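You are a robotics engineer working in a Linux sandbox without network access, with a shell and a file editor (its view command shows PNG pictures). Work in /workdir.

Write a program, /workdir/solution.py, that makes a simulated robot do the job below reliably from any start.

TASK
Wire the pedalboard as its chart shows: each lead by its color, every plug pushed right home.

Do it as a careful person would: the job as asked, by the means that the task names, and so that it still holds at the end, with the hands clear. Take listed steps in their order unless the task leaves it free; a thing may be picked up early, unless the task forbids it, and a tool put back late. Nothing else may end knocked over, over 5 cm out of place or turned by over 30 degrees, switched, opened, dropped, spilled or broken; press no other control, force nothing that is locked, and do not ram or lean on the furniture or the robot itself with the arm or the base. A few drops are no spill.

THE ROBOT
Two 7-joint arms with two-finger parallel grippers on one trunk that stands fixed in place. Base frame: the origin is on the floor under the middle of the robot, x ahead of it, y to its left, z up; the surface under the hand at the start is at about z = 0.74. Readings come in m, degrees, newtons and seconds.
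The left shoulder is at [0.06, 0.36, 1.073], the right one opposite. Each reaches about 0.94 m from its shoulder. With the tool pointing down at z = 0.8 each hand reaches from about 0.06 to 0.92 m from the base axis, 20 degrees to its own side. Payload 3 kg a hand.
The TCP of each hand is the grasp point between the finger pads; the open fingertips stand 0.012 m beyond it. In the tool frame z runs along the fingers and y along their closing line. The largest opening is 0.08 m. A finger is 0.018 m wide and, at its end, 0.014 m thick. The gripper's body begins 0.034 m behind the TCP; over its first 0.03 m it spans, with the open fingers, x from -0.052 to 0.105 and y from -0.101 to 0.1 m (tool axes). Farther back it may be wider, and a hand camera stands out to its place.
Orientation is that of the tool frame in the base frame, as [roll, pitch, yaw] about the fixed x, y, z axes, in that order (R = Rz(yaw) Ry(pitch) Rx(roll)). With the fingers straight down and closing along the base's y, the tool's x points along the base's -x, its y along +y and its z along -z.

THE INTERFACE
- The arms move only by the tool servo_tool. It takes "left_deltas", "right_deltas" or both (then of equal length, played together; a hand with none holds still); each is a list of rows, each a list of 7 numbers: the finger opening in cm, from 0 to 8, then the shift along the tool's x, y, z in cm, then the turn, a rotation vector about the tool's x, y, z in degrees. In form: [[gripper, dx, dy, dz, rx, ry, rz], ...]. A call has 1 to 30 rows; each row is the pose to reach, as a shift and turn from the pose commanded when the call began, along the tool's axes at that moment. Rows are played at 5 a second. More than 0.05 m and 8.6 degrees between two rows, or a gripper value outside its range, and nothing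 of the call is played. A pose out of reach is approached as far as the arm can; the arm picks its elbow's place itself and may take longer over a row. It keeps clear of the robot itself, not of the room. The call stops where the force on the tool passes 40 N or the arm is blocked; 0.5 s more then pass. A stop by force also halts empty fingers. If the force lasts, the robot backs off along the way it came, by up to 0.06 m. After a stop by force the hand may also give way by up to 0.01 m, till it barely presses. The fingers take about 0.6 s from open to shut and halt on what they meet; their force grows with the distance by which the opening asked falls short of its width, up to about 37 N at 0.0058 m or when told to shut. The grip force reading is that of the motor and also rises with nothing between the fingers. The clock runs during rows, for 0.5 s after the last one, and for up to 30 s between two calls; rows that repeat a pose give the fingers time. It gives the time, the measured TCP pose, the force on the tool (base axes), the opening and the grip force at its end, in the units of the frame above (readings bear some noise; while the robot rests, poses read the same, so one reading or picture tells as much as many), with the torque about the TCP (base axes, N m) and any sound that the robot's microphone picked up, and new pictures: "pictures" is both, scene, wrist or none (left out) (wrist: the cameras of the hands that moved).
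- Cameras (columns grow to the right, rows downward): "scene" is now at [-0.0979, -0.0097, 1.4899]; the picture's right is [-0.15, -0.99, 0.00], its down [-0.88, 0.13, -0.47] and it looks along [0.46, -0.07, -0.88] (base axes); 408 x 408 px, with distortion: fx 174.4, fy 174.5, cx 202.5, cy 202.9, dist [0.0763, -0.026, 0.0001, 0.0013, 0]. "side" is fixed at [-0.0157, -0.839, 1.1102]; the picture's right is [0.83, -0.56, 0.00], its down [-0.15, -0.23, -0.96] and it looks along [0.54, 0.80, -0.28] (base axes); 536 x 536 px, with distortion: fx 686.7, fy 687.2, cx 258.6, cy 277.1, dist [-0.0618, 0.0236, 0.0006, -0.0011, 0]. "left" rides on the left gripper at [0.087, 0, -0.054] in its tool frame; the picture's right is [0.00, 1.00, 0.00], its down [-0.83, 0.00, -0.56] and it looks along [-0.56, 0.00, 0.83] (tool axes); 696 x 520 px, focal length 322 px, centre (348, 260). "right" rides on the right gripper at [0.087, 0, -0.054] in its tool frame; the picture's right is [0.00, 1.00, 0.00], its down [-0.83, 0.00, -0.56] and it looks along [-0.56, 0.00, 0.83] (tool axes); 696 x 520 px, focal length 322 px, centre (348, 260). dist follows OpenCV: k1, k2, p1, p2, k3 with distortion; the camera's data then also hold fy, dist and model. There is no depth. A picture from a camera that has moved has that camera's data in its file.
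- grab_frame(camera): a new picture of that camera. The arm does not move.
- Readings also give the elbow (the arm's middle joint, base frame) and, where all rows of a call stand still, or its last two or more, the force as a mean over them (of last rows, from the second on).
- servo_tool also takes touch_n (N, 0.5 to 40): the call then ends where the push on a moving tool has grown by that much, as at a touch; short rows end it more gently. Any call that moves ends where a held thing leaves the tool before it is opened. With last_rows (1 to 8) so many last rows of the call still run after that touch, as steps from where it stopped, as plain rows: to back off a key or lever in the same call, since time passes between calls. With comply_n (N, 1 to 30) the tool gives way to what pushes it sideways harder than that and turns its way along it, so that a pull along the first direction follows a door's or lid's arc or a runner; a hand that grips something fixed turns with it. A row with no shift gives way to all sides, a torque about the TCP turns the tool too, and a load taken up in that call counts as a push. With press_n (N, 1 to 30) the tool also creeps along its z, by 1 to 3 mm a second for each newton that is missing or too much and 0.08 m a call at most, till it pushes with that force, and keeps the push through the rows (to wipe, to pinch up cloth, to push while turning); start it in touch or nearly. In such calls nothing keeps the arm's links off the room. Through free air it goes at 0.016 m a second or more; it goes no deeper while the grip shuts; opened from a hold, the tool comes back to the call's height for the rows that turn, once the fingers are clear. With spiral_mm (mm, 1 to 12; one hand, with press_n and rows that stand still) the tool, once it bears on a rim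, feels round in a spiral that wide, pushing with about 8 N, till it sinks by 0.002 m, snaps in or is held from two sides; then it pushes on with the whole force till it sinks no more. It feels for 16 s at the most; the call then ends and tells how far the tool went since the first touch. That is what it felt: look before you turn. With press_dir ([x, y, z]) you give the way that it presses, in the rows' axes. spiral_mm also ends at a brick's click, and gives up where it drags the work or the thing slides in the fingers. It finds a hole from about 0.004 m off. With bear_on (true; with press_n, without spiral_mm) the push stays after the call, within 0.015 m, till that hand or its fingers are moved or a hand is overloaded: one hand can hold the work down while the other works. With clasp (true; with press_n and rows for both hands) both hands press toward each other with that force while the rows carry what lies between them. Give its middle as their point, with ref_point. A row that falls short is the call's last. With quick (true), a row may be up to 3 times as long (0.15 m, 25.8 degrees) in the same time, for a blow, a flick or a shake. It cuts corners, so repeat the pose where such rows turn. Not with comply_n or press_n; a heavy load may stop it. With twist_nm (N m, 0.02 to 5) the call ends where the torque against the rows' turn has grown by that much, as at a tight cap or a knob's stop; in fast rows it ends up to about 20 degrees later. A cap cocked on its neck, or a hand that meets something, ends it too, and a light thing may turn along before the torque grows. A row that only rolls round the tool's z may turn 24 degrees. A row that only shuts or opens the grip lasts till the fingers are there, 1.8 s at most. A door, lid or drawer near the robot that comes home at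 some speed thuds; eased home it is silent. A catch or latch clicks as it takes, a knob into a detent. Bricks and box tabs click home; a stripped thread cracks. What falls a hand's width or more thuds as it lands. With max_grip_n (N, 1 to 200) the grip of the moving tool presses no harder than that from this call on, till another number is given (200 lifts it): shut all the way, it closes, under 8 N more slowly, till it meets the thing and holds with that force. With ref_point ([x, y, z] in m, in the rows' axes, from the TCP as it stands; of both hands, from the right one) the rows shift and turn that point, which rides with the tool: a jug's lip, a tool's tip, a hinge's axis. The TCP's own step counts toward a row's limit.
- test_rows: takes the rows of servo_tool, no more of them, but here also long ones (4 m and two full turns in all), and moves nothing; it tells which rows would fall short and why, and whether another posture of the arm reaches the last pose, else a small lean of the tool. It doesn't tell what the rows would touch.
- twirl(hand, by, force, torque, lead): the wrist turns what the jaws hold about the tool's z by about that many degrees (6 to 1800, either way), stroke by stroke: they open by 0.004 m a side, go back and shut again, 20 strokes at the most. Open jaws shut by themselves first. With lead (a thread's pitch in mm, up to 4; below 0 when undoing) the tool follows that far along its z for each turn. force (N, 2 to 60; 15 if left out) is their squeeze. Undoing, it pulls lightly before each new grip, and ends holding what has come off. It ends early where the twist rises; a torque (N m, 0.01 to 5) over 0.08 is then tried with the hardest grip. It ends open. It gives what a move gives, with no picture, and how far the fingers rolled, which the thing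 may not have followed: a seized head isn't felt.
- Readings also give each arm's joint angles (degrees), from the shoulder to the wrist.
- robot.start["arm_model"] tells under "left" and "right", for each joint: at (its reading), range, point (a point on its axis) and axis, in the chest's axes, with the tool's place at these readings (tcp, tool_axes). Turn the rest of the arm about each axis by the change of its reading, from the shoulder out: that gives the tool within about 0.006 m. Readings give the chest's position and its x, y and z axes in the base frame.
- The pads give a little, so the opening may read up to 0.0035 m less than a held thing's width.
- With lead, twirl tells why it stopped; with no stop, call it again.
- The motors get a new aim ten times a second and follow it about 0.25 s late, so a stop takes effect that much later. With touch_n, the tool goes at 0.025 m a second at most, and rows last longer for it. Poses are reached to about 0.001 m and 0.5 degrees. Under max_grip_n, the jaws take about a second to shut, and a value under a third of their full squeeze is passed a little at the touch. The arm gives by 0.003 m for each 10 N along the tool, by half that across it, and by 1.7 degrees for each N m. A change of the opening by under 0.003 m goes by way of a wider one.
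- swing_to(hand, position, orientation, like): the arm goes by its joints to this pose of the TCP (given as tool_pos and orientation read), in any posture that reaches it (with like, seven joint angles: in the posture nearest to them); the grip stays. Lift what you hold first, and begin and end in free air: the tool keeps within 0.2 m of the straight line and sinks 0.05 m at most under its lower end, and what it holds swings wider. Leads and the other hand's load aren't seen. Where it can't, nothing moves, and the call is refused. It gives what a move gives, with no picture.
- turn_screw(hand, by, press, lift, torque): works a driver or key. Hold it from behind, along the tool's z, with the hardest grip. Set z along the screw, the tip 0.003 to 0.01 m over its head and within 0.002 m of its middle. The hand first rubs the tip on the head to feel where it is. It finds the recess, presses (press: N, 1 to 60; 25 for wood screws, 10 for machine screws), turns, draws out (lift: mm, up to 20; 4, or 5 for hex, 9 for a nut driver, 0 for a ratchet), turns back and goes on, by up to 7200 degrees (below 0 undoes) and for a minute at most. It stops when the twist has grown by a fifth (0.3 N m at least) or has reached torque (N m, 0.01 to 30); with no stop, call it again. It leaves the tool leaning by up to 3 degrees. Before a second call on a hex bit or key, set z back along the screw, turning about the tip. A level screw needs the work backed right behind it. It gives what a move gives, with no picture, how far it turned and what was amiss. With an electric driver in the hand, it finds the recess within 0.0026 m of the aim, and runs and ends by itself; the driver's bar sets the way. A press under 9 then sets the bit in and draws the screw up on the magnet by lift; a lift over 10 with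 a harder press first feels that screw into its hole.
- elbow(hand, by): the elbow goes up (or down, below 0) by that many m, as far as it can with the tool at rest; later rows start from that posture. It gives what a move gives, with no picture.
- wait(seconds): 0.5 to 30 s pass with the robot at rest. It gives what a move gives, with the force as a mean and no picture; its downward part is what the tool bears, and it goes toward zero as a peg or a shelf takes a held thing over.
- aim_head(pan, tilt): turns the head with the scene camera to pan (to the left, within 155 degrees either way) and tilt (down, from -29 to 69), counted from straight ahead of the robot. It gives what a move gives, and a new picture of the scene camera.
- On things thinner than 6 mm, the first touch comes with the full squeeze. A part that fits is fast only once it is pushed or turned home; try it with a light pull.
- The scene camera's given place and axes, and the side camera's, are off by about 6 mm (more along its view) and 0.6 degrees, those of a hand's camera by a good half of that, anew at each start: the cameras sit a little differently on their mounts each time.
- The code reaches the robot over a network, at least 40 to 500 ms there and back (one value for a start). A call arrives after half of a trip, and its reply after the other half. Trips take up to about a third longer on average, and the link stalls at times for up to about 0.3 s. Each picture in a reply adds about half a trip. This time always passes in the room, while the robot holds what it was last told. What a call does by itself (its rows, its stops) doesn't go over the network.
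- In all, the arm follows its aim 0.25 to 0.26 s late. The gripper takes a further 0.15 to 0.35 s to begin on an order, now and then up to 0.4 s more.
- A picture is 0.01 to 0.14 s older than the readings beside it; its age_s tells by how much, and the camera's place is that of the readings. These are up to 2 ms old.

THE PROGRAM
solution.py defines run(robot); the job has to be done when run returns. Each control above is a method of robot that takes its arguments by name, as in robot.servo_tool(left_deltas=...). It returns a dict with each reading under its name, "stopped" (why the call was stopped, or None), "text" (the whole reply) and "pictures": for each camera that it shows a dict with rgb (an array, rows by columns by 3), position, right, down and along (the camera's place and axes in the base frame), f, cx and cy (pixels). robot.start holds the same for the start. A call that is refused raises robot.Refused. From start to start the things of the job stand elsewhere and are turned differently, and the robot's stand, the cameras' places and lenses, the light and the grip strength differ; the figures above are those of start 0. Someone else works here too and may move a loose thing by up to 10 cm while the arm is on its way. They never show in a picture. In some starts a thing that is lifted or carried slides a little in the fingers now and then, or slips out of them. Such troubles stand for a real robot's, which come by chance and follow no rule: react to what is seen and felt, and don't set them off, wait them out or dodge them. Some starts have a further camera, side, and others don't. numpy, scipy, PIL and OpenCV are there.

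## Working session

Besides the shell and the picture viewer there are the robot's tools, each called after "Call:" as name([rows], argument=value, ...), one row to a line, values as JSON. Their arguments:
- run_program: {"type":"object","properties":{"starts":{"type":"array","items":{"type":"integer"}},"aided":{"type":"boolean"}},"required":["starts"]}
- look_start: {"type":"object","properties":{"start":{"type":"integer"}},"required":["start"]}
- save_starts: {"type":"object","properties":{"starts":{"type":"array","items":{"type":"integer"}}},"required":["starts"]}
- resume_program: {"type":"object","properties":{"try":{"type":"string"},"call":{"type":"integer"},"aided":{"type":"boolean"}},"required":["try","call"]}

Start 0 reads:
time: 0.0
left_tool_pos: [0.5631, 0.1223, 1.0715]
left_orientation: [-180.0, 0.0, 180.0]
left_wrist_force: [0.0, -0.5, -0.5]
left_wrist_torque: [0.03, -0.04, -0.02]
left_grip_width: 0.0803
left_finger_force: 0.1
left_joint angles: [21.0, 1.5, 4.4, 116.6, -0.1, 61.9, 25.4]
left_elbow: [0.1401, 0.3224, 1.3848]
right_tool_pos: [0.4829, -0.2715, 1.094]
right_orientation: [-180.0, 0.0, 180.0]
right_wrist_force: [0.4, -0.2, 0.5]
right_wrist_torque: [-0.02, -0.01, 0.05]
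right_grip_width: 0.08
right_finger_force: 0.0
right_joint angles: [5.7, -21.2, 5.6, 137.4, 2.3, 63.7, 10.0]
right_elbow: [0.0217, -0.3527, 1.3935]
chest position: [0.0, -0.0001, 1.0731]
chest axes: [[1.0, 0.0, 0.0], [0.0, 1.0, 0.0], [0.0, 0.0, 1.0]]
head pan, tilt: [-8.4, 62.2]
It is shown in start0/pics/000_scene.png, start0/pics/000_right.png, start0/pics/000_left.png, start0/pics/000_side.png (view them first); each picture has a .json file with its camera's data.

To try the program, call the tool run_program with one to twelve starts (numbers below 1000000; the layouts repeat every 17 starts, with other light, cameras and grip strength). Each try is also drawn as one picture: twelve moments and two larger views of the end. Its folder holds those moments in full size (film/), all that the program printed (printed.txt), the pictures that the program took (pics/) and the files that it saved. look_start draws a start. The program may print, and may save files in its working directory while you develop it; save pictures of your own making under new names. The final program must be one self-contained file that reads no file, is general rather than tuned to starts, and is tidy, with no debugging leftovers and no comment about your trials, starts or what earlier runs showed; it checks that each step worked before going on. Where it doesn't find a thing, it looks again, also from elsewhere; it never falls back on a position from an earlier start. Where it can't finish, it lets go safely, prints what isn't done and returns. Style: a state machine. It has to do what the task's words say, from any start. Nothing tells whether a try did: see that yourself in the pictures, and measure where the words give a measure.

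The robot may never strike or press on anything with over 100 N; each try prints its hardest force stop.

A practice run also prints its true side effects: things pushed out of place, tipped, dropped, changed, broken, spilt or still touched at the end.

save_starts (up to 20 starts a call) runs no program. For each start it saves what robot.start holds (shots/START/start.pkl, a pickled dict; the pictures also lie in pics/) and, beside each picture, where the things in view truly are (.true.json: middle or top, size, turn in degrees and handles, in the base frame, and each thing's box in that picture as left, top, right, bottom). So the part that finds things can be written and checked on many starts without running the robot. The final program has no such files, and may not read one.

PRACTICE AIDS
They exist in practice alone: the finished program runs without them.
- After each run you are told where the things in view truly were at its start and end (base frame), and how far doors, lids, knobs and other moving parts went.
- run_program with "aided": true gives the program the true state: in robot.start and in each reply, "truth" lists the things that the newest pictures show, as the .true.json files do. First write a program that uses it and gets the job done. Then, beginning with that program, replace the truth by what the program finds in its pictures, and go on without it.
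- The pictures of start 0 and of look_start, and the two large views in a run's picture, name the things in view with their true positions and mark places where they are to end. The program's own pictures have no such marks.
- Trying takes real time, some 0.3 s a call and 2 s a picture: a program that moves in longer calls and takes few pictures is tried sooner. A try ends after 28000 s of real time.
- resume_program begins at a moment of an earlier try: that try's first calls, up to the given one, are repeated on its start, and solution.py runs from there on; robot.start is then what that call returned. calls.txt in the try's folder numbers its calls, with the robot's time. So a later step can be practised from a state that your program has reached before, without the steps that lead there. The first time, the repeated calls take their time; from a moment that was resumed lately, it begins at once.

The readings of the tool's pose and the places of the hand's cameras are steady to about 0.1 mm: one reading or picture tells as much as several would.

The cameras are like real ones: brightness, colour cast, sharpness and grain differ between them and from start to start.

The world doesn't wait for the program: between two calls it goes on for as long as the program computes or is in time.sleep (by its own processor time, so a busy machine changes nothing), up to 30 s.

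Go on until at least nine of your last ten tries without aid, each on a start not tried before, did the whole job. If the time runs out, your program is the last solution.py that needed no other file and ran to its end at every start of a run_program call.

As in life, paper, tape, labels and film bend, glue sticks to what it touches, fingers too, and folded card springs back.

```bash
cd /workdir; ls -laR . | head -50; for f in start0/pics/*.json; do echo $f; cat $f; echo; done; nproc; free -g; python3 -c "import cv2, scipy, numpy; print(cv2.__version__, scipy.__version__, numpy.__version__)"
```

```text
.:
total 16
drwxr-xr-x  4 agent agent 4096 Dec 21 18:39 .
drwxr-xr-x 22 root  root  4096 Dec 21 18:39 ..
drwxr-xr-x  2 agent agent 4096 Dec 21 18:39 pics
drwxr-xr-x  3 agent agent 4096 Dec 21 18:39 start0

./pics:
total 8
drwxr-xr-x 2 agent agent 4096 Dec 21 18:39 .
drwxr-xr-x 4 agent agent 4096 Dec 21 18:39 ..

./start0:
total 12
drwxr-xr-x 3 agent agent 4096 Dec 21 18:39 .
drwxr-xr-x 4 agent agent 4096 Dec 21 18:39 ..
drwxr-xr-x 2 agent agent 4096 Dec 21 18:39 pics

./start0/pics:
total 1564
drwxr-xr-x 2 agent agent   4096 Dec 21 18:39 .
drwxr-xr-x 3 agent agent   4096 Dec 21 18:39 ..
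-rw-r--r-- 1 agent agent    194 Jan  1  1970 000_left.json
-rw-r--r-- 1 agent agent 465501 Jan  1  1970 000_left.png
-rw-r--r-- 1 agent agent    194 Jan  1  1970 000_right.json
-rw-r--r-- 1 agent agent 440663 Jan  1  1970 000_right.png
-rw-r--r-- 1 agent agent    277 Jan  1  1970 000_scene.json
-rw-r--r-- 1 agent agent 238500 Jan  1  1970 000_scene.png
-rw-r--r-- 1 agent agent    278 Jan  1  1970 000_side.json
-rw-r--r-- 1 agent agent 425395 Jan  1  1970 000_side.png
start0/pics/000_left.json
{"position": [0.4769, 0.1228, 1.125], "right": [0.0001, 1.0, 0.0009], "down": [0.8277, -0.0006, 0.5612], "along": [0.5612, 0.0008, -0.8277], "f": 322.4, "cx": 348.0, "cy": 260.0, "age_s": 0.129}
start0/pics/000_right.json
{"position": [0.3951, -0.27, 1.1474], "right": [0.0001, 1.0, 0.0008], "down": [0.8279, -0.0005, 0.5609], "along": [0.5609, 0.0006, -0.8279], "f": 322.4, "cx": 348.0, "cy": 260.0, "age_s": 0.129}
start0/pics/000_scene.json
{"position": [-0.0979, -0.0097, 1.4899], "right": [-0.1454, -0.9894, 0.0], "down": [-0.875, 0.1286, -0.4668], "along": [0.4618, -0.0679, -0.8844], "f": 174.4, "cx": 202.5, "cy": 202.9, "fy": 174.5, "dist": [0.0763, -0.026, 0.0001, 0.0013, 0], "model": "radial", "age_s": 0.133}
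start0/pics/000_side.json
{"position": [-0.0157, -0.839, 1.1102], "right": [0.8293, -0.5589, 0.0], "down": [-0.1539, -0.2283, -0.9613], "along": [0.5373, 0.7972, -0.2753], "f": 686.7, "cx": 258.6, "cy": 277.1, "fy": 687.2, "dist": [-0.0618, 0.0236, 0.0006, -0.0011, 0], "model": "radial", "age_s": 0.129}
2
               total        used        free      shared  buff/cache   available
Mem:               3           0           3           0           0           3
Swap:              0           0           0
4.12.0 1.16.1 2.3.5
```

View /workdir/start0/pics/000_scene.png

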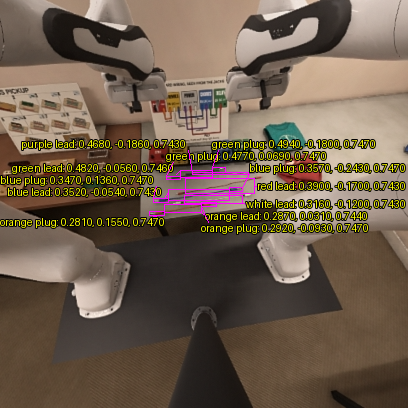

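View /workdir/start0/pics/000_right.png

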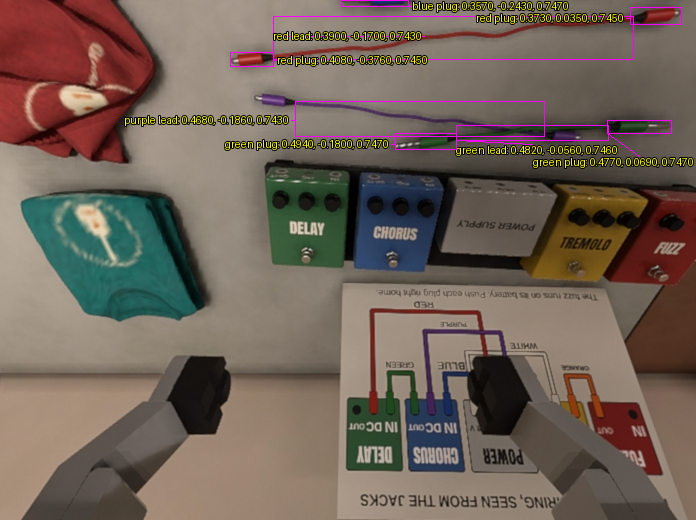

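View /workdir/start0/pics/000_left.png

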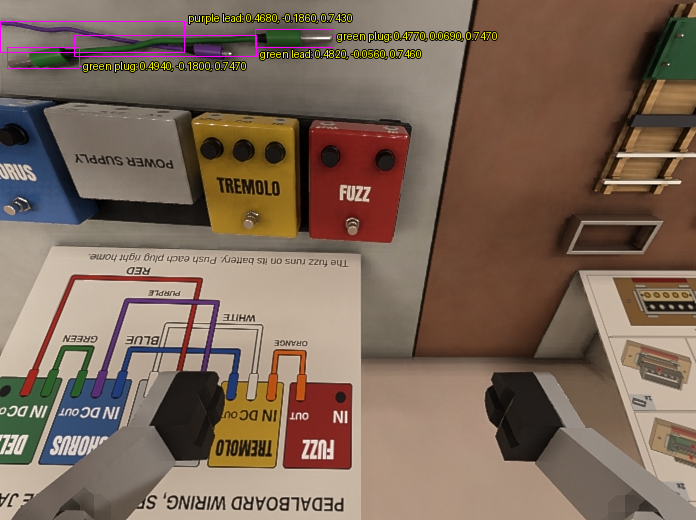

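View /workdir/start0/pics/000_side.png

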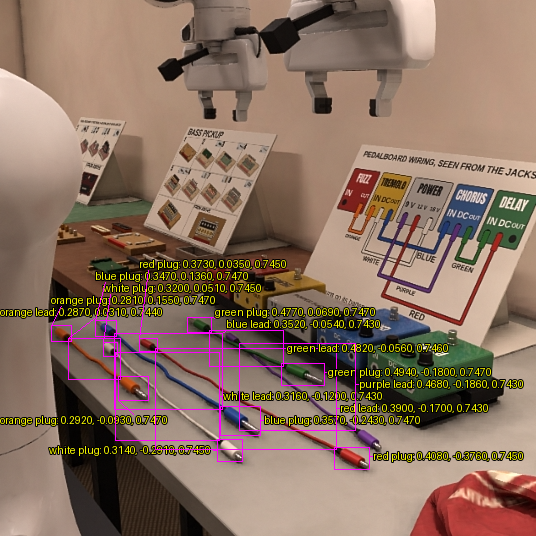

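Call:
save_starts(starts=[0,1,2,3,4,5,6,7,8,9,10,11,12,13,14,15,16])

```text
shots/0: start.pkl, pics/000_scene.true.json, pics/000_right.true.json, pics/000_left.true.json, pics/000_side.true.json
shots/1: start.pkl, pics/000_scene.true.json, pics/000_right.true.json, pics/000_left.true.json, pics/000_side.true.json
shots/2: start.pkl, pics/000_scene.true.json, pics/000_right.true.json, pics/000_left.true.json, pics/000_side.true.json
shots/3: start.pkl, pics/000_scene.true.json, pics/000_right.true.json, pics/000_left.true.json, pics/000_side.true.json
shots/4: start.pkl, pics/000_scene.true.json, pics/000_right.true.json, pics/000_left.true.json, pics/000_side.true.json
shots/5: start.pkl, pics/000_scene.true.json, pics/000_right.true.json, pics/000_left.true.json, pics/000_side.true.json
shots/6: start.pkl, pics/000_scene.true.json, pics/000_right.true.json, pics/000_left.true.json, pics/000_side.true.json
shots/7: start.pkl, pics/000_scene.true.json, pics/000_right.true.json, pics/000_left.true.json, pics/000_side.true.json
shots/8: start.pkl, pics/000_scene.true.json, pics/000_right.true.json, pics/000_left.true.json, pics/000_side.true.json
shots/9: start.pkl, pics/000_scene.true.json, pics/000_right.true.json, pics/000_left.true.json, pics/000_side.true.json
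shots/10: start.pkl, pics/000_scene.true.json, pics/000_right.true.json, pics/000_left.true.json, pics/000_side.true.json
shots/11: start.pkl, pics/000_scene.true.json, pics/000_right.true.json, pics/000_left.true.json, pics/000_side.true.json
shots/12: start.pkl, pics/000_scene.true.json, pics/000_right.true.json, pics/000_left.true.json, pics/000_side.true.json
shots/13: start.pkl, pics/000_scene.true.json, pics/000_right.true.json, pics/000_left.true.json, pics/000_side.true.json
shots/14: start.pkl, pics/000_scene.true.json, pics/000_right.true.json, pics/000_left.true.json, pics/000_side.true.json
shots/15: start.pkl, pics/000_scene.true.json, pics/000_right.true.json, pics/000_left.true.json, pics/000_side.true.json
shots/16: start.pkl, pics/000_scene.true.json, pics/000_right.true.json, pics/000_left.true.json, pics/000_side.true.json
```

```bash
cd /workdir; ls -la shots/0 shots/0/pics; for c in scene right left side; do echo $c; cat shots/0/pics/000_$c.true.json; echo; done; python3 -c "
import pickle
d=pickle.load(open('shots/0/start.pkl','rb'))
for k,v in d.items():
    if k=='pictures':
        for c,p in v.items(): print(c,{a:(b if a!='rgb' else b.shape) for a,b in p.items()})
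    else: print(k,repr(v))
"
```

```text
shots/0:
total 3468
drwxr-xr-x  3 agent agent    4096 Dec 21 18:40 .
drwxr-xr-x 19 agent agent    4096 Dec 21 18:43 ..
drwxr-xr-x  2 agent agent    4096 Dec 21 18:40 pics
-rw-r--r--  1 agent agent 3538148 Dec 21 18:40 start.pkl

shots/0/pics:
total 1588
drwxr-xr-x 2 agent agent   4096 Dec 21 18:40 .
drwxr-xr-x 3 agent agent   4096 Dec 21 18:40 ..
-rw-r--r-- 1 agent agent    194 Jan  1  1970 000_left.json
-rw-r--r-- 1 agent agent 482192 Jan  1  1970 000_left.png
-rw-r--r-- 1 agent agent   2634 Jan  1  1970 000_left.true.json
-rw-r--r-- 1 agent agent    194 Jan  1  1970 000_right.json
-rw-r--r-- 1 agent agent 449431 Jan  1  1970 000_right.png
-rw-r--r-- 1 agent agent   2753 Jan  1  1970 000_right.true.json
-rw-r--r-- 1 agent agent    277 Jan  1  1970 000_scene.json
-rw-r--r-- 1 agent agent 227736 Jan  1  1970 000_scene.png
-rw-r--r-- 1 agent agent   2880 Jan  1  1970 000_scene.true.json
-rw-r--r-- 1 agent agent    278 Jan  1  1970 000_side.json
-rw-r--r-- 1 agent agent 421201 Jan  1  1970 000_side.png
-rw-r--r-- 1 agent agent   2992 Jan  1  1970 000_side.true.json
scene
{"time_s": 0.0, "things": [{"name": "orange lead", "centre": [0.287, 0.031, 0.744], "corners": [[0.282, 0.121, 0.747], [0.29, -0.059, 0.747], [0.29, -0.059, 0.747], [0.282, 0.121, 0.747]], "top_z": 0.747, "box": [164, 204, 201, 212]}, {"name": "orange plug", "centre": [0.281, 0.155, 0.747], "size": [0.014, 0.014, 0.073], "yaw": 3.0, "tilt": 90, "foot_top_z": [0.739, 0.755], "box": [149, 211, 164, 215]}, {"name": "orange plug", "centre": [0.292, -0.093, 0.747], "size": [0.014, 0.014, 0.073], "yaw": -178.0, "tilt": 90, "foot_top_z": [0.739, 0.755], "box": [201, 202, 216, 206]}, {"name": "white lead", "centre": [0.316, -0.12, 0.743], "corners": [[0.32, 0.03, 0.745], [0.314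, -0.27, 0.745], [0.314, -0.27, 0.745], [0.32, 0.03, 0.745]], "top_z": 0.746, "box": [184, 195, 242, 203]}, {"name": "white plug", "centre": [0.32, 0.051, 0.745], "size": [0.011, 0.011, 0.046], "yaw": 178.0, "tilt": 90, "foot_top_z": [0.739, 0.752]}, {"name": "white plug", "centre": [0.314, -0.291, 0.745], "size": [0.011, 0.011, 0.046], "yaw": 0.0, "tilt": 90, "foot_top_z": [0.739, 0.752]}, {"name": "blue lead", "centre": [0.352, -0.054, 0.743], "corners": [[0.348, 0.101, 0.747], [0.356, -0.209, 0.747], [0.356, -0.209, 0.747], [0.348, 0.101, 0.747]], "top_z": 0.747, "box": [168, 189, 229, 200]}, {"name": "blue plug", "centre": [0.347, 0.136, 0.747], "size": [0.014, 0.014, 0.073], "yaw": 140.0, "tilt": 90, "foot_top_z": [0.74, 0.754], "box": [153, 198, 168, 202]}, {"name": "blue plug", "centre": [0.357, -0.243, 0.747], "size": [0.014, 0.014, 0.073], "yaw": 135.0, "tilt": 90, "foot_top_z": [0.74, 0.754], "box": [229, 187, 242, 191]}, {"name": "red lead", "centre": [0.39, -0.17, 0.743], "corners": [[0.374, 0.014, 0.745], [0.406, -0.354, 0.745], [0.406, -0.354, 0.745], [0.374, 0.014, 0.745]], "top_z": 0.746, "box": [185, 178, 254, 193]}, {"name": "red plug", "centre": [0.373, 0.035, 0.745], "size": [0.011, 0.011, 0.046], "yaw": -176.0, "tilt": 90, "foot_top_z": [0.739, 0.752]}, {"name": "red plug", "centre": [0.408, -0.376, 0.745], "size": [0.011, 0.011, 0.046], "yaw": 6.0, "tilt": 90, "foot_top_z": [0.739, 0.752]}, {"name": "green lead", "centre": [0.482, -0.056, 0.746], "corners": [[0.477, 0.034, 0.747], [0.489, -0.146, 0.748], [0.489, -0.146, 0.748], [0.477, 0.034, 0.747]], "top_z": 0.748, "box": [180, 170, 212, 177]}, {"name": "green plug", "centre": [0.477, 0.069, 0.747], "size": [0.014, 0.014, 0.073], "yaw": 1.0, "tilt": 90, "foot_top_z": [0.737, 0.756], "box": [166, 176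, 180, 179]}, {"name": "green plug", "centre": [0.494, -0.18, 0.747], "size": [0.014, 0.014, 0.073], "yaw": -170.0, "tilt": 89, "foot_top_z": [0.737, 0.757], "box": [212, 167, 225, 172]}, {"name": "purple lead", "centre": [0.468, -0.186, 0.743], "corners": [[0.45, -0.335, 0.745], [0.45, -0.335, 0.745], [0.486, -0.037, 0.745], [0.486, -0.037, 0.745]], "top_z": 0.746, "box": [192, 172, 248, 174]}]}
right
{"time_s": 0.0, "things": [{"name": "orange lead", "centre": [0.287, 0.031, 0.744], "corners": [[0.282, 0.121, 0.747], [0.29, -0.059, 0.747], [0.29, -0.059, 0.747], [0.282, 0.121, 0.747]], "top_z": 0.747}, {"name": "orange plug", "centre": [0.281, 0.155, 0.747], "size": [0.014, 0.014, 0.073], "yaw": 3.0, "tilt": 90, "foot_top_z": [0.739, 0.755]}, {"name": "orange plug", "centre": [0.292, -0.093, 0.747], "size": [0.014, 0.014, 0.073], "yaw": -178.0, "tilt": 90, "foot_top_z": [0.739, 0.755]}, {"name": "white lead", "centre": [0.316, -0.12, 0.743], "corners": [[0.32, 0.03, 0.745], [0.314, -0.27, 0.745], [0.314, -0.27, 0.745], [0.32, 0.03, 0.745]], "top_z": 0.746}, {"name": "white plug", "centre": [0.32, 0.051, 0.745], "size": [0.011, 0.011, 0.046], "yaw": 178.0, "tilt": 90, "foot_top_z": [0.739, 0.752]}, {"name": "white plug", "centre": [0.314, -0.291, 0.745], "size": [0.011, 0.011, 0.046], "yaw": 0.0, "tilt": 90, "foot_top_z": [0.739, 0.752]}, {"name": "blue lead", "centre": [0.352, -0.054, 0.743], "corners": [[0.348, 0.101, 0.747], [0.356, -0.209, 0.747], [0.356, -0.209, 0.747], [0.348, 0.101, 0.747]], "top_z": 0.747}, {"name": "blue plug", "centre": [0.347, 0.136, 0.747], "size": [0.014, 0.014, 0.073], "yaw": 140.0, "tilt": 90, "foot_top_z": [0.74, 0.754]}, {"name": "blue plug", "centre": [0.357, -0.243, 0.747], "size": [0.014, 0.014, 0.073], "yaw": 135.0, "tilt": 90, "foot_top_z":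 [0.74, 0.754], "box": [341, 0, 408, 6]}, {"name": "red lead", "centre": [0.39, -0.17, 0.743], "corners": [[0.374, 0.014, 0.745], [0.406, -0.354, 0.745], [0.406, -0.354, 0.745], [0.374, 0.014, 0.745]], "top_z": 0.746, "box": [273, 16, 633, 59]}, {"name": "red plug", "centre": [0.373, 0.035, 0.745], "size": [0.011, 0.011, 0.046], "yaw": -176.0, "tilt": 90, "foot_top_z": [0.739, 0.752], "box": [630, 7, 681, 24]}, {"name": "red plug", "centre": [0.408, -0.376, 0.745], "size": [0.011, 0.011, 0.046], "yaw": 6.0, "tilt": 90, "foot_top_z": [0.739, 0.752], "box": [230, 52, 273, 66]}, {"name": "green lead", "centre": [0.482, -0.056, 0.746], "corners": [[0.477, 0.034, 0.747], [0.489, -0.146, 0.748], [0.489, -0.146, 0.748], [0.477, 0.034, 0.747]], "top_z": 0.748, "box": [456, 125, 608, 140]}, {"name": "green plug", "centre": [0.477, 0.069, 0.747], "size": [0.014, 0.014, 0.073], "yaw": 1.0, "tilt": 90, "foot_top_z": [0.737, 0.756], "box": [607, 120, 671, 133]}, {"name": "green plug", "centre": [0.494, -0.18, 0.747], "size": [0.014, 0.014, 0.073], "yaw": -170.0, "tilt": 89, "foot_top_z": [0.737, 0.757], "box": [395, 133, 456, 149]}, {"name": "purple lead", "centre": [0.468, -0.186, 0.743], "corners": [[0.45, -0.335, 0.745], [0.45, -0.335, 0.745], [0.486, -0.037, 0.745], [0.486, -0.037, 0.745]], "top_z": 0.746, "box": [295, 101, 544, 136]}]}
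left
{"time_s": 0.0, "things": [{"name": "orange lead", "centre": [0.287, 0.031, 0.744], "corners": [[0.282, 0.121, 0.747], [0.29, -0.059, 0.747], [0.29, -0.059, 0.747], [0.282, 0.121, 0.747]], "top_z": 0.747}, {"name": "orange plug", "centre": [0.281, 0.155, 0.747], "size": [0.014, 0.014, 0.073], "yaw": 3.0, "tilt": 90, "foot_top_z": [0.739, 0.755]}, {"name": "orange plug", "centre": [0.292, -0.093, 0.747], "size": [0.014, 0.014, 0.073], "yaw": -178.0, "tilt": 90, "foot_top_z": [0.739, 0.755]}, {"name": "white lead", "centre": [0.316, -0.12, 0.743], "corners": [[0.32, 0.03, 0.745], [0.314, -0.27, 0.745], [0.314, -0.27, 0.745], [0.32, 0.03, 0.745]], "top_z": 0.746}, {"name": "white plug", "centre": [0.32, 0.051, 0.745], "size": [0.011, 0.011, 0.046], "yaw": 178.0, "tilt": 90, "foot_top_z": [0.739, 0.752]}, {"name": "white plug", "centre": [0.314, -0.291, 0.745], "size": [0.011, 0.011, 0.046], "yaw": 0.0, "tilt": 90, "foot_top_z": [0.739, 0.752]}, {"name": "blue lead", "centre": [0.352, -0.054, 0.743], "corners": [[0.348, 0.101, 0.747], [0.356, -0.209, 0.747], [0.356, -0.209, 0.747], [0.348, 0.101, 0.747]], "top_z": 0.747}, {"name": "blue plug", "centre": [0.347, 0.136, 0.747], "size": [0.014, 0.014, 0.073], "yaw": 140.0, "tilt": 90, "foot_top_z": [0.74, 0.754]}, {"name": "blue plug", "centre": [0.357, -0.243, 0.747], "size": [0.014, 0.014, 0.073], "yaw": 135.0, "tilt": 90, "foot_top_z": [0.74, 0.754]}, {"name": "red lead", "centre": [0.39, -0.17, 0.743], "corners": [[0.374, 0.014, 0.745], [0.406, -0.354, 0.745], [0.406, -0.354, 0.745], [0.374, 0.014, 0.745]], "top_z": 0.746}, {"name": "red plug", "centre": [0.373, 0.035, 0.745], "size": [0.011, 0.011, 0.046], "yaw": -176.0, "tilt": 90, "foot_top_z": [0.739, 0.752]}, {"name": "red plug", "centre": [0.408, -0.376, 0.745],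 "size": [0.011, 0.011, 0.046], "yaw": 6.0, "tilt": 90, "foot_top_z": [0.739, 0.752]}, {"name": "green lead", "centre": [0.482, -0.056, 0.746], "corners": [[0.477, 0.034, 0.747], [0.489, -0.146, 0.748], [0.489, -0.146, 0.748], [0.477, 0.034, 0.747]], "top_z": 0.748, "box": [74, 35, 256, 56]}, {"name": "green plug", "centre": [0.477, 0.069, 0.747], "size": [0.014, 0.014, 0.073], "yaw": 1.0, "tilt": 90, "foot_top_z": [0.737, 0.756], "box": [255, 29, 333, 47]}, {"name": "green plug", "centre": [0.494, -0.18, 0.747], "size": [0.014, 0.014, 0.073], "yaw": -170.0, "tilt": 89, "foot_top_z": [0.737, 0.757], "box": [7, 47, 79, 68]}, {"name": "purple lead", "centre": [0.468, -0.186, 0.743], "corners": [[0.45, -0.335, 0.745], [0.45, -0.335, 0.745], [0.486, -0.037, 0.745], [0.486, -0.037, 0.745]], "top_z": 0.746, "box": [0, 21, 184, 52]}]}
side
{"time_s": 0.0, "things": [{"name": "orange lead", "centre": [0.287, 0.031, 0.744], "corners": [[0.282, 0.121, 0.747], [0.29, -0.059, 0.747], [0.29, -0.059, 0.747], [0.282, 0.121, 0.747]], "top_z": 0.747, "box": [68, 338, 120, 379]}, {"name": "orange plug", "centre": [0.281, 0.155, 0.747], "size": [0.014, 0.014, 0.073], "yaw": 3.0, "tilt": 90, "foot_top_z": [0.739, 0.755], "box": [51, 325, 71, 341]}, {"name": "orange plug", "centre": [0.292, -0.093, 0.747], "size": [0.014, 0.014, 0.073], "yaw": -178.0, "tilt": 90, "foot_top_z": [0.739, 0.755], "box": [118, 376, 148, 400]}, {"name": "white lead", "centre": [0.316, -0.12, 0.743], "corners": [[0.32, 0.03, 0.745], [0.314, -0.27, 0.745], [0.314, -0.27, 0.745], [0.32, 0.03, 0.745]], "top_z": 0.746, "box": [115, 352, 219, 440]}, {"name": "white plug", "centre": [0.32, 0.051, 0.745], "size": [0.011, 0.011, 0.046], "yaw": 178.0, "tilt": 90, "foot_top_z": [0.739, 0.752], "box": [103, 342, 117, 356]}, {"name":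 "white plug", "centre": [0.314, -0.291, 0.745], "size": [0.011, 0.011, 0.046], "yaw": 0.0, "tilt": 90, "foot_top_z": [0.739, 0.752], "box": [217, 439, 242, 461]}, {"name": "blue lead", "centre": [0.352, -0.054, 0.743], "corners": [[0.348, 0.101, 0.747], [0.356, -0.209, 0.747], [0.356, -0.209, 0.747], [0.348, 0.101, 0.747]], "top_z": 0.747, "box": [114, 333, 222, 409]}, {"name": "blue plug", "centre": [0.347, 0.136, 0.747], "size": [0.014, 0.014, 0.073], "yaw": 140.0, "tilt": 90, "foot_top_z": [0.74, 0.754], "box": [95, 320, 116, 336]}, {"name": "blue plug", "centre": [0.357, -0.243, 0.747], "size": [0.014, 0.014, 0.073], "yaw": 135.0, "tilt": 90, "foot_top_z": [0.74, 0.754], "box": [220, 406, 260, 435]}, {"name": "red lead", "centre": [0.39, -0.17, 0.743], "corners": [[0.374, 0.014, 0.745], [0.406, -0.354, 0.745], [0.406, -0.354, 0.745], [0.374, 0.014, 0.745]], "top_z": 0.746, "box": [155, 348, 336, 449]}, {"name": "red plug", "centre": [0.373, 0.035, 0.745], "size": [0.011, 0.011, 0.046], "yaw": -176.0, "tilt": 90, "foot_top_z": [0.739, 0.752], "box": [139, 338, 157, 351]}, {"name": "red plug", "centre": [0.408, -0.376, 0.745], "size": [0.011, 0.011, 0.046], "yaw": 6.0, "tilt": 90, "foot_top_z": [0.739, 0.752], "box": [334, 447, 369, 469]}, {"name": "green lead", "centre": [0.482, -0.056, 0.746], "corners": [[0.477, 0.034, 0.747], [0.489, -0.146, 0.748], [0.489, -0.146, 0.748], [0.477, 0.034, 0.747]], "top_z": 0.748, "box": [209, 330, 283, 366]}, {"name": "green plug", "centre": [0.477, 0.069, 0.747], "size": [0.014, 0.014, 0.073], "yaw": 1.0, "tilt": 90, "foot_top_z": [0.737, 0.756], "box": [187, 317, 211, 332]}, {"name": "green plug", "centre": [0.494, -0.18, 0.747], "size": [0.014, 0.014, 0.073], "yaw": -170.0, "tilt": 89, "foot_top_z": [0.737, 0.757], "box": [281,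 363, 324, 385]}, {"name": "purple lead", "centre": [0.468, -0.186, 0.743], "corners": [[0.45, -0.335, 0.745], [0.45, -0.335, 0.745], [0.486, -0.037, 0.745], [0.486, -0.037, 0.745]], "top_z": 0.746, "box": [239, 343, 355, 430]}]}
stopped None
text 'time: 0.0\nleft_tool_pos: [0.5631, 0.1223, 1.0715]\nleft_orientation: [-180.0, 0.0, 180.0]\nleft_wrist_force: [0.0, -0.5, -0.5]\nleft_wrist_torque: [0.03, -0.04, -0.02]\nleft_grip_width: 0.0803\nleft_finger_force: 0.1\nleft_joint angles: [21.0, 1.5, 4.4, 116.6, -0.1, 61.9, 25.4]\nleft_elbow: [0.1401, 0.3224, 1.3848]\nright_tool_pos: [0.4829, -0.2715, 1.094]\nright_orientation: [-180.0, 0.0, 180.0]\nright_wrist_force: [0.4, -0.2, 0.5]\nright_wrist_torque: [-0.02, -0.01, 0.05]\nright_grip_width: 0.08\nright_finger_force: 0.0\nright_joint angles: [5.7, -21.2, 5.6, 137.4, 2.3, 63.7, 10.0]\nright_elbow: [0.0217, -0.3527, 1.3935]\nchest position: [0.0, -0.0001, 1.0731]\nchest axes: [[1.0, 0.0, 0.0], [0.0, 1.0, 0.0], [0.0, 0.0, 1.0]]\nhead pan, tilt: [-8.4, 62.2]'
time 0.0
left_tool_pos [0.5631, 0.1223, 1.0715]
left_orientation [-180.0, 0.0, 180.0]
left_wrist_force [0.0, -0.5, -0.5]
left_wrist_torque [0.03, -0.04, -0.02]
left_grip_width 0.0803
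left_finger_force 0.1
left_joint angles [21.0, 1.5, 4.4, 116.6, -0.1, 61.9, 25.4]
left_elbow [0.1401, 0.3224, 1.3848]
right_tool_pos [0.4829, -0.2715, 1.094]
right_orientation [-180.0, 0.0, 180.0]
right_wrist_force [0.4, -0.2, 0.5]
right_wrist_torque [-0.02, -0.01, 0.05]
right_grip_width 0.08
right_finger_force 0.0
right_joint angles [5.7, -21.2, 5.6, 137.4, 2.3, 63.7, 10.0]
right_elbow [0.0217, -0.3527, 1.3935]
chest position [0.0, -0.0001, 1.0731]
chest axes [[1.0, 0.0, 0.0], [0.0, 1.0, 0.0], [0.0, 0.0, 1.0]]
head pan, tilt [-8.4, 62.2]
scene {'position': array([-0.0979, -0.0097,  1.4899]), 'right': array([-0.1454, -0.9894,  0.    ]), 'down': array([-0.875 ,  0.1286, -0.4668]), 'along': array([ 0.4618, -0.0679, -0.8844]), 'f': 174.4, 'cx': 202.5, 'cy': 202.9, 'fy': 174.5, 'dist': array([ 0.0763, -0.026 ,  0.0001,  0.0013,  0.    ]), 'model': 'radial', 'age_s': 0.133, 'rgb': (408, 408, 3)}
right {'position': array([ 0.3951, -0.27  ,  1.1474]), 'right': array([1.e-04, 1.e+00, 8.e-04]), 'down': array([ 8.279e-01, -5.000e-04,  5.609e-01]), 'along': array([ 5.609e-01,  6.000e-04, -8.279e-01]), 'f': 322.4, 'cx': 348.0, 'cy': 260.0, 'age_s': 0.129, 'rgb': (520, 696, 3)}
left {'position': array([0.4769, 0.1228, 1.125 ]), 'right': array([1.e-04, 1.e+00, 9.e-04]), 'down': array([ 8.277e-01, -6.000e-04,  5.612e-01]), 'along': array([ 5.612e-01,  8.000e-04, -8.277e-01]), 'f': 322.4, 'cx': 348.0, 'cy': 260.0, 'age_s': 0.129, 'rgb': (520, 696, 3)}
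side {'position': array([-0.0157, -0.839 ,  1.1102]), 'right': array([ 0.8293, -0.5589,  0.    ]), 'down': array([-0.1539, -0.2283, -0.9613]), 'along': array([ 0.5373,  0.7972, -0.2753]), 'f': 686.7, 'cx': 258.6, 'cy': 277.1, 'fy': 687.2, 'dist': array([-0.0618,  0.0236,  0.0006, -0.0011,  0.    ]), 'model': 'radial', 'age_s': 0.129, 'rgb': (536, 536, 3)}
arm_model {'left': {'at': [20.96, 1.54, 4.38, 116.57, -0.13, 61.89, 25.4], 'range': [[-164.0, 164.0], [-99.0, 99.0], [-164.0, 164.0], [6.0, 174.0], [-164.0, 164.0], [-33.0, 179.0], [-209.0, 119.0]], 'point': [[0.06, 0.36, 0.0], [0.06, 0.36, 0.0], [0.068, 0.357, 0.3159], [0.1425, 0.3217, 0.3137], [0.4837, 0.1599, 0.2055], [0.4837, 0.1599, 0.2055], [0.5631, 0.1222, 0.0985]], 'axis': [[0.0, 0.0, -1.0], [0.3576, 0.9339, 0.0], [-0.0252, 0.0096, -0.9996], [0.4279, 0.9038, -0.0021], [-0.7968, 0.3783, 0.4712], [0.4289, 0.9034, 0.0], [0.0, 0.0, 1.0]], 'slides': [False, False, False, False, False, False, False], 'tcp': [0.5631, 0.1222, -0.0015], 'tool_axes': [[-1.0, 0.0, 0.0], [0.0, 1.0, 0.0], [0.0, 0.0, -1.0]]}, 'right': {'at': [5.74, -21.2, 5.61, 137.41, 2.26, 63.71, 9.97], 'range': [[-164.0, 164.0], [-99.0, 99.0], [-164.0, 164.0], [6.0, 174.0], [-164.0, 164.0], [-33.0, 179.0], [-209.0, 119.0]], 'point': [[0.06, -0.36, 0.0], [0.06, -0.36, 0.0], [-0.0537, -0.3714, 0.2946], [0.0217, -0.3558, 0.3243], [0.3961, -0.2866, 0.2281], [0.3961, -0.2866, 0.2281], [0.4828, -0.2714, 0.1211]], 'axis': [[0.0, 0.0, 1.0], [-0.1001, 0.995, 0.0], [-0.3598, -0.0362, 0.9323], [-0.1902, 0.9811, -0.0353], [0.883, 0.1552, -0.4429], [-0.1731, 0.9849, 0.0], [-0.0001, 0.0, -1.0]], 'slides': [False, False, False, False, False, False, False], 'tcp': [0.4828, -0.2714, 0.0211], 'tool_axes': [[-1.0, 0.0, 0.0001], [0.0, 1.0, 0.0], [-0.0001, 0.0, -1.0]]}}
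```

```bash
cd /workdir; mkdir -p tools view; cat > tools/sheet.py <<'E'
import pickle,sys,numpy as np,cv2
def load(s): return pickle.load(open(f'/workdir/shots/{s}/start.pkl','rb'))
if __name__=='__main__':
    for s in range(17):
        d=load(s)
        print(s,list(d['pictures']),d['left_tool_pos'],d['right_tool_pos'],d['chest position'],d['head pan, tilt'],{c:p['rgb'].shape[:2] for c,p in d['pictures'].items()}, d['pictures']['left']['f'])
    for k in range(0,17,3):
        rows=[]
        for s in range(k,min(17,k+3)):
            d=load(s)
            ims=[]
            for c in ['left','right','side']:
                if c in d['pictures']:
                    im=d['pictures'][c]['rgb']
                else: im=d['pictures']['scene']['rgb']
                if c!='side': im=im[::-1,::-1]
                im=cv2.resize(np.ascontiguousarray(im),(int(im.shape[1]*480/im.shape[0]),480))
                ims.append(im)
            r=np.hstack(ims); 
            r=np.pad(r,((0,0),(0,max(0,1800-r.shape[1])),(0,0)))[:,:1800]
            r=np.ascontiguousarray(r)
            cv2.putText(r,str(s),(10,30),0,1,(255,255,0),2)
            rows.append(r)
        cv2.imwrite(f'view/sheet{k}.png',np.vstack(rows)[:,:,::-1])
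E
python3 tools/sheet.py
```

```text
0 ['scene', 'right', 'left', 'side'] [0.5631, 0.1223, 1.0715] [0.4829, -0.2715, 1.094] [0.0, -0.0001, 1.0731] [-8.4, 62.2] {'scene': (408, 408), 'right': (520, 696), 'left': (520, 696), 'side': (536, 536)} 322.4
1 ['scene', 'right', 'left', 'side'] [0.5866, 0.3439, 1.0784] [0.5691, -0.2184, 1.01] [-0.0001, 0.0002, 1.0731] [-3.7, 55.3] {'scene': (408, 408), 'right': (520, 696), 'left': (520, 696), 'side': (536, 536)} 322.4
2 ['scene', 'right', 'left', 'side'] [0.4462, 0.2682, 1.0116] [0.4074, -0.0516, 1.0866] [-0.0001, -0.0, 1.0731] [5.9, 48.5] {'scene': (408, 408), 'right': (520, 696), 'left': (520, 696), 'side': (536, 536)} 322.4
3 ['scene', 'right', 'left', 'side'] [0.4251, 0.3101, 1.0746] [0.5311, 0.0039, 1.0381] [0.0002, 0.0001, 1.0731] [9.9, 54.3] {'scene': (408, 408), 'right': (520, 696), 'left': (520, 696), 'side': (536, 536)} 322.4
4 ['scene', 'right', 'left', 'side'] [0.4817, 0.2262, 1.0781] [0.5708, -0.2433, 1.0166] [0.0001, 0.0, 1.073] [-6.7, 50.3] {'scene': (408, 408), 'right': (520, 696), 'left': (520, 696), 'side': (536, 536)} 322.4
5 ['scene', 'right', 'left', 'side'] [0.4889, 0.3211, 1.0218] [0.5506, -0.1936, 1.0778] [0.0001, -0.0001, 1.0729] [-3.1, 39.1] {'scene': (408, 408), 'right': (520, 696), 'left': (520, 696), 'side': (536, 536)} 322.4
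6 ['scene', 'right', 'left', 'side'] [0.5076, 0.223, 1.0227] [0.5473, -0.124, 1.0185] [0.0002, -0.0001, 1.0729] [-3.7, 52.8] {'scene': (408, 408), 'right': (520, 696), 'left': (520, 696), 'side': (536, 536)} 322.4
7 ['scene', 'right', 'left', 'side'] [0.4315, 0.3051, 1.0207] [0.5741, -0.1314, 1.0807] [-0.0, 0.0002, 1.0731] [1.9, 45.5] {'scene': (408, 408), 'right': (520, 696), 'left': (520, 696), 'side': (536, 536)} 322.4
8 ['scene', 'right', 'left', 'side'] [0.5368, 0.2889, 1.0143] [0.5011, -0.1433, 1.0221] [0.0, -0.0001, 1.073] [-3.3, 55.6] {'scene': (408, 408), 'right': (520, 696), 'left': (520, 696), 'side': (536, 536)} 322.4
9 ['scene', 'right', 'left', 'side'] [0.4232, 0.3273, 1.0094] [0.5198, -0.1113, 1.0867] [-0.0002, 0.0001, 1.0731] [-6.5, 50.4] {'scene': (408, 408), 'right': (520, 696), 'left': (520, 696), 'side': (536, 536)} 322.4
10 ['scene', 'right', 'left', 'side'] [0.4629, 0.3558, 1.075] [0.6329, -0.0196, 1.0543] [-0.0001, 0.0001, 1.0731] [4.0, 55.3] {'scene': (408, 408), 'right': (520, 696), 'left': (520, 696), 'side': (536, 536)} 322.4
11 ['scene', 'right', 'left', 'side'] [0.5921, 0.1743, 1.0618] [0.591, -0.2593, 1.0298] [0.0001, -0.0, 1.0731] [-8.9, 50.9] {'scene': (408, 408), 'right': (520, 696), 'left': (520, 696), 'side': (536, 536)} 322.4
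12 ['scene', 'right', 'left', 'side'] [0.4516, 0.2898, 1.0446] [0.6731, -0.186, 1.0955] [0.0001, 0.0, 1.0731] [-4.9, 45.9] {'scene': (408, 408), 'right': (520, 696), 'left': (520, 696), 'side': (536, 536)} 322.4
13 ['scene', 'right', 'left', 'side'] [0.6308, 0.2249, 1.0786] [0.5362, -0.2717, 1.0279] [0.0, 0.0, 1.0729] [-7.3, 50.7] {'scene': (408, 408), 'right': (520, 696), 'left': (520, 696), 'side': (536, 536)} 322.4
14 ['scene', 'right', 'left', 'side'] [0.5349, 0.393, 1.0294] [0.6603, -0.1007, 1.1018] [-0.0, 0.0002, 1.0729] [2.7, 52.5] {'scene': (408, 408), 'right': (520, 696), 'left': (520, 696), 'side': (536, 536)} 322.4
15 ['scene', 'right', 'left', 'side'] [0.4405, 0.349, 1.0472] [0.4797, -0.0729, 1.02] [0.0001, 0.0001, 1.0732] [14.8, 55.9] {'scene': (408, 408), 'right': (520, 696), 'left': (520, 696), 'side': (536, 536)} 322.4
16 ['scene', 'right', 'left', 'side'] [0.5295, 0.3492, 1.0181] [0.6157, -0.1598, 1.1127] [-0.0, -0.0, 1.0731] [7.2, 42.3] {'scene': (408, 408), 'right': (520, 696), 'left': (520, 696), 'side': (536, 536)} 322.4
```

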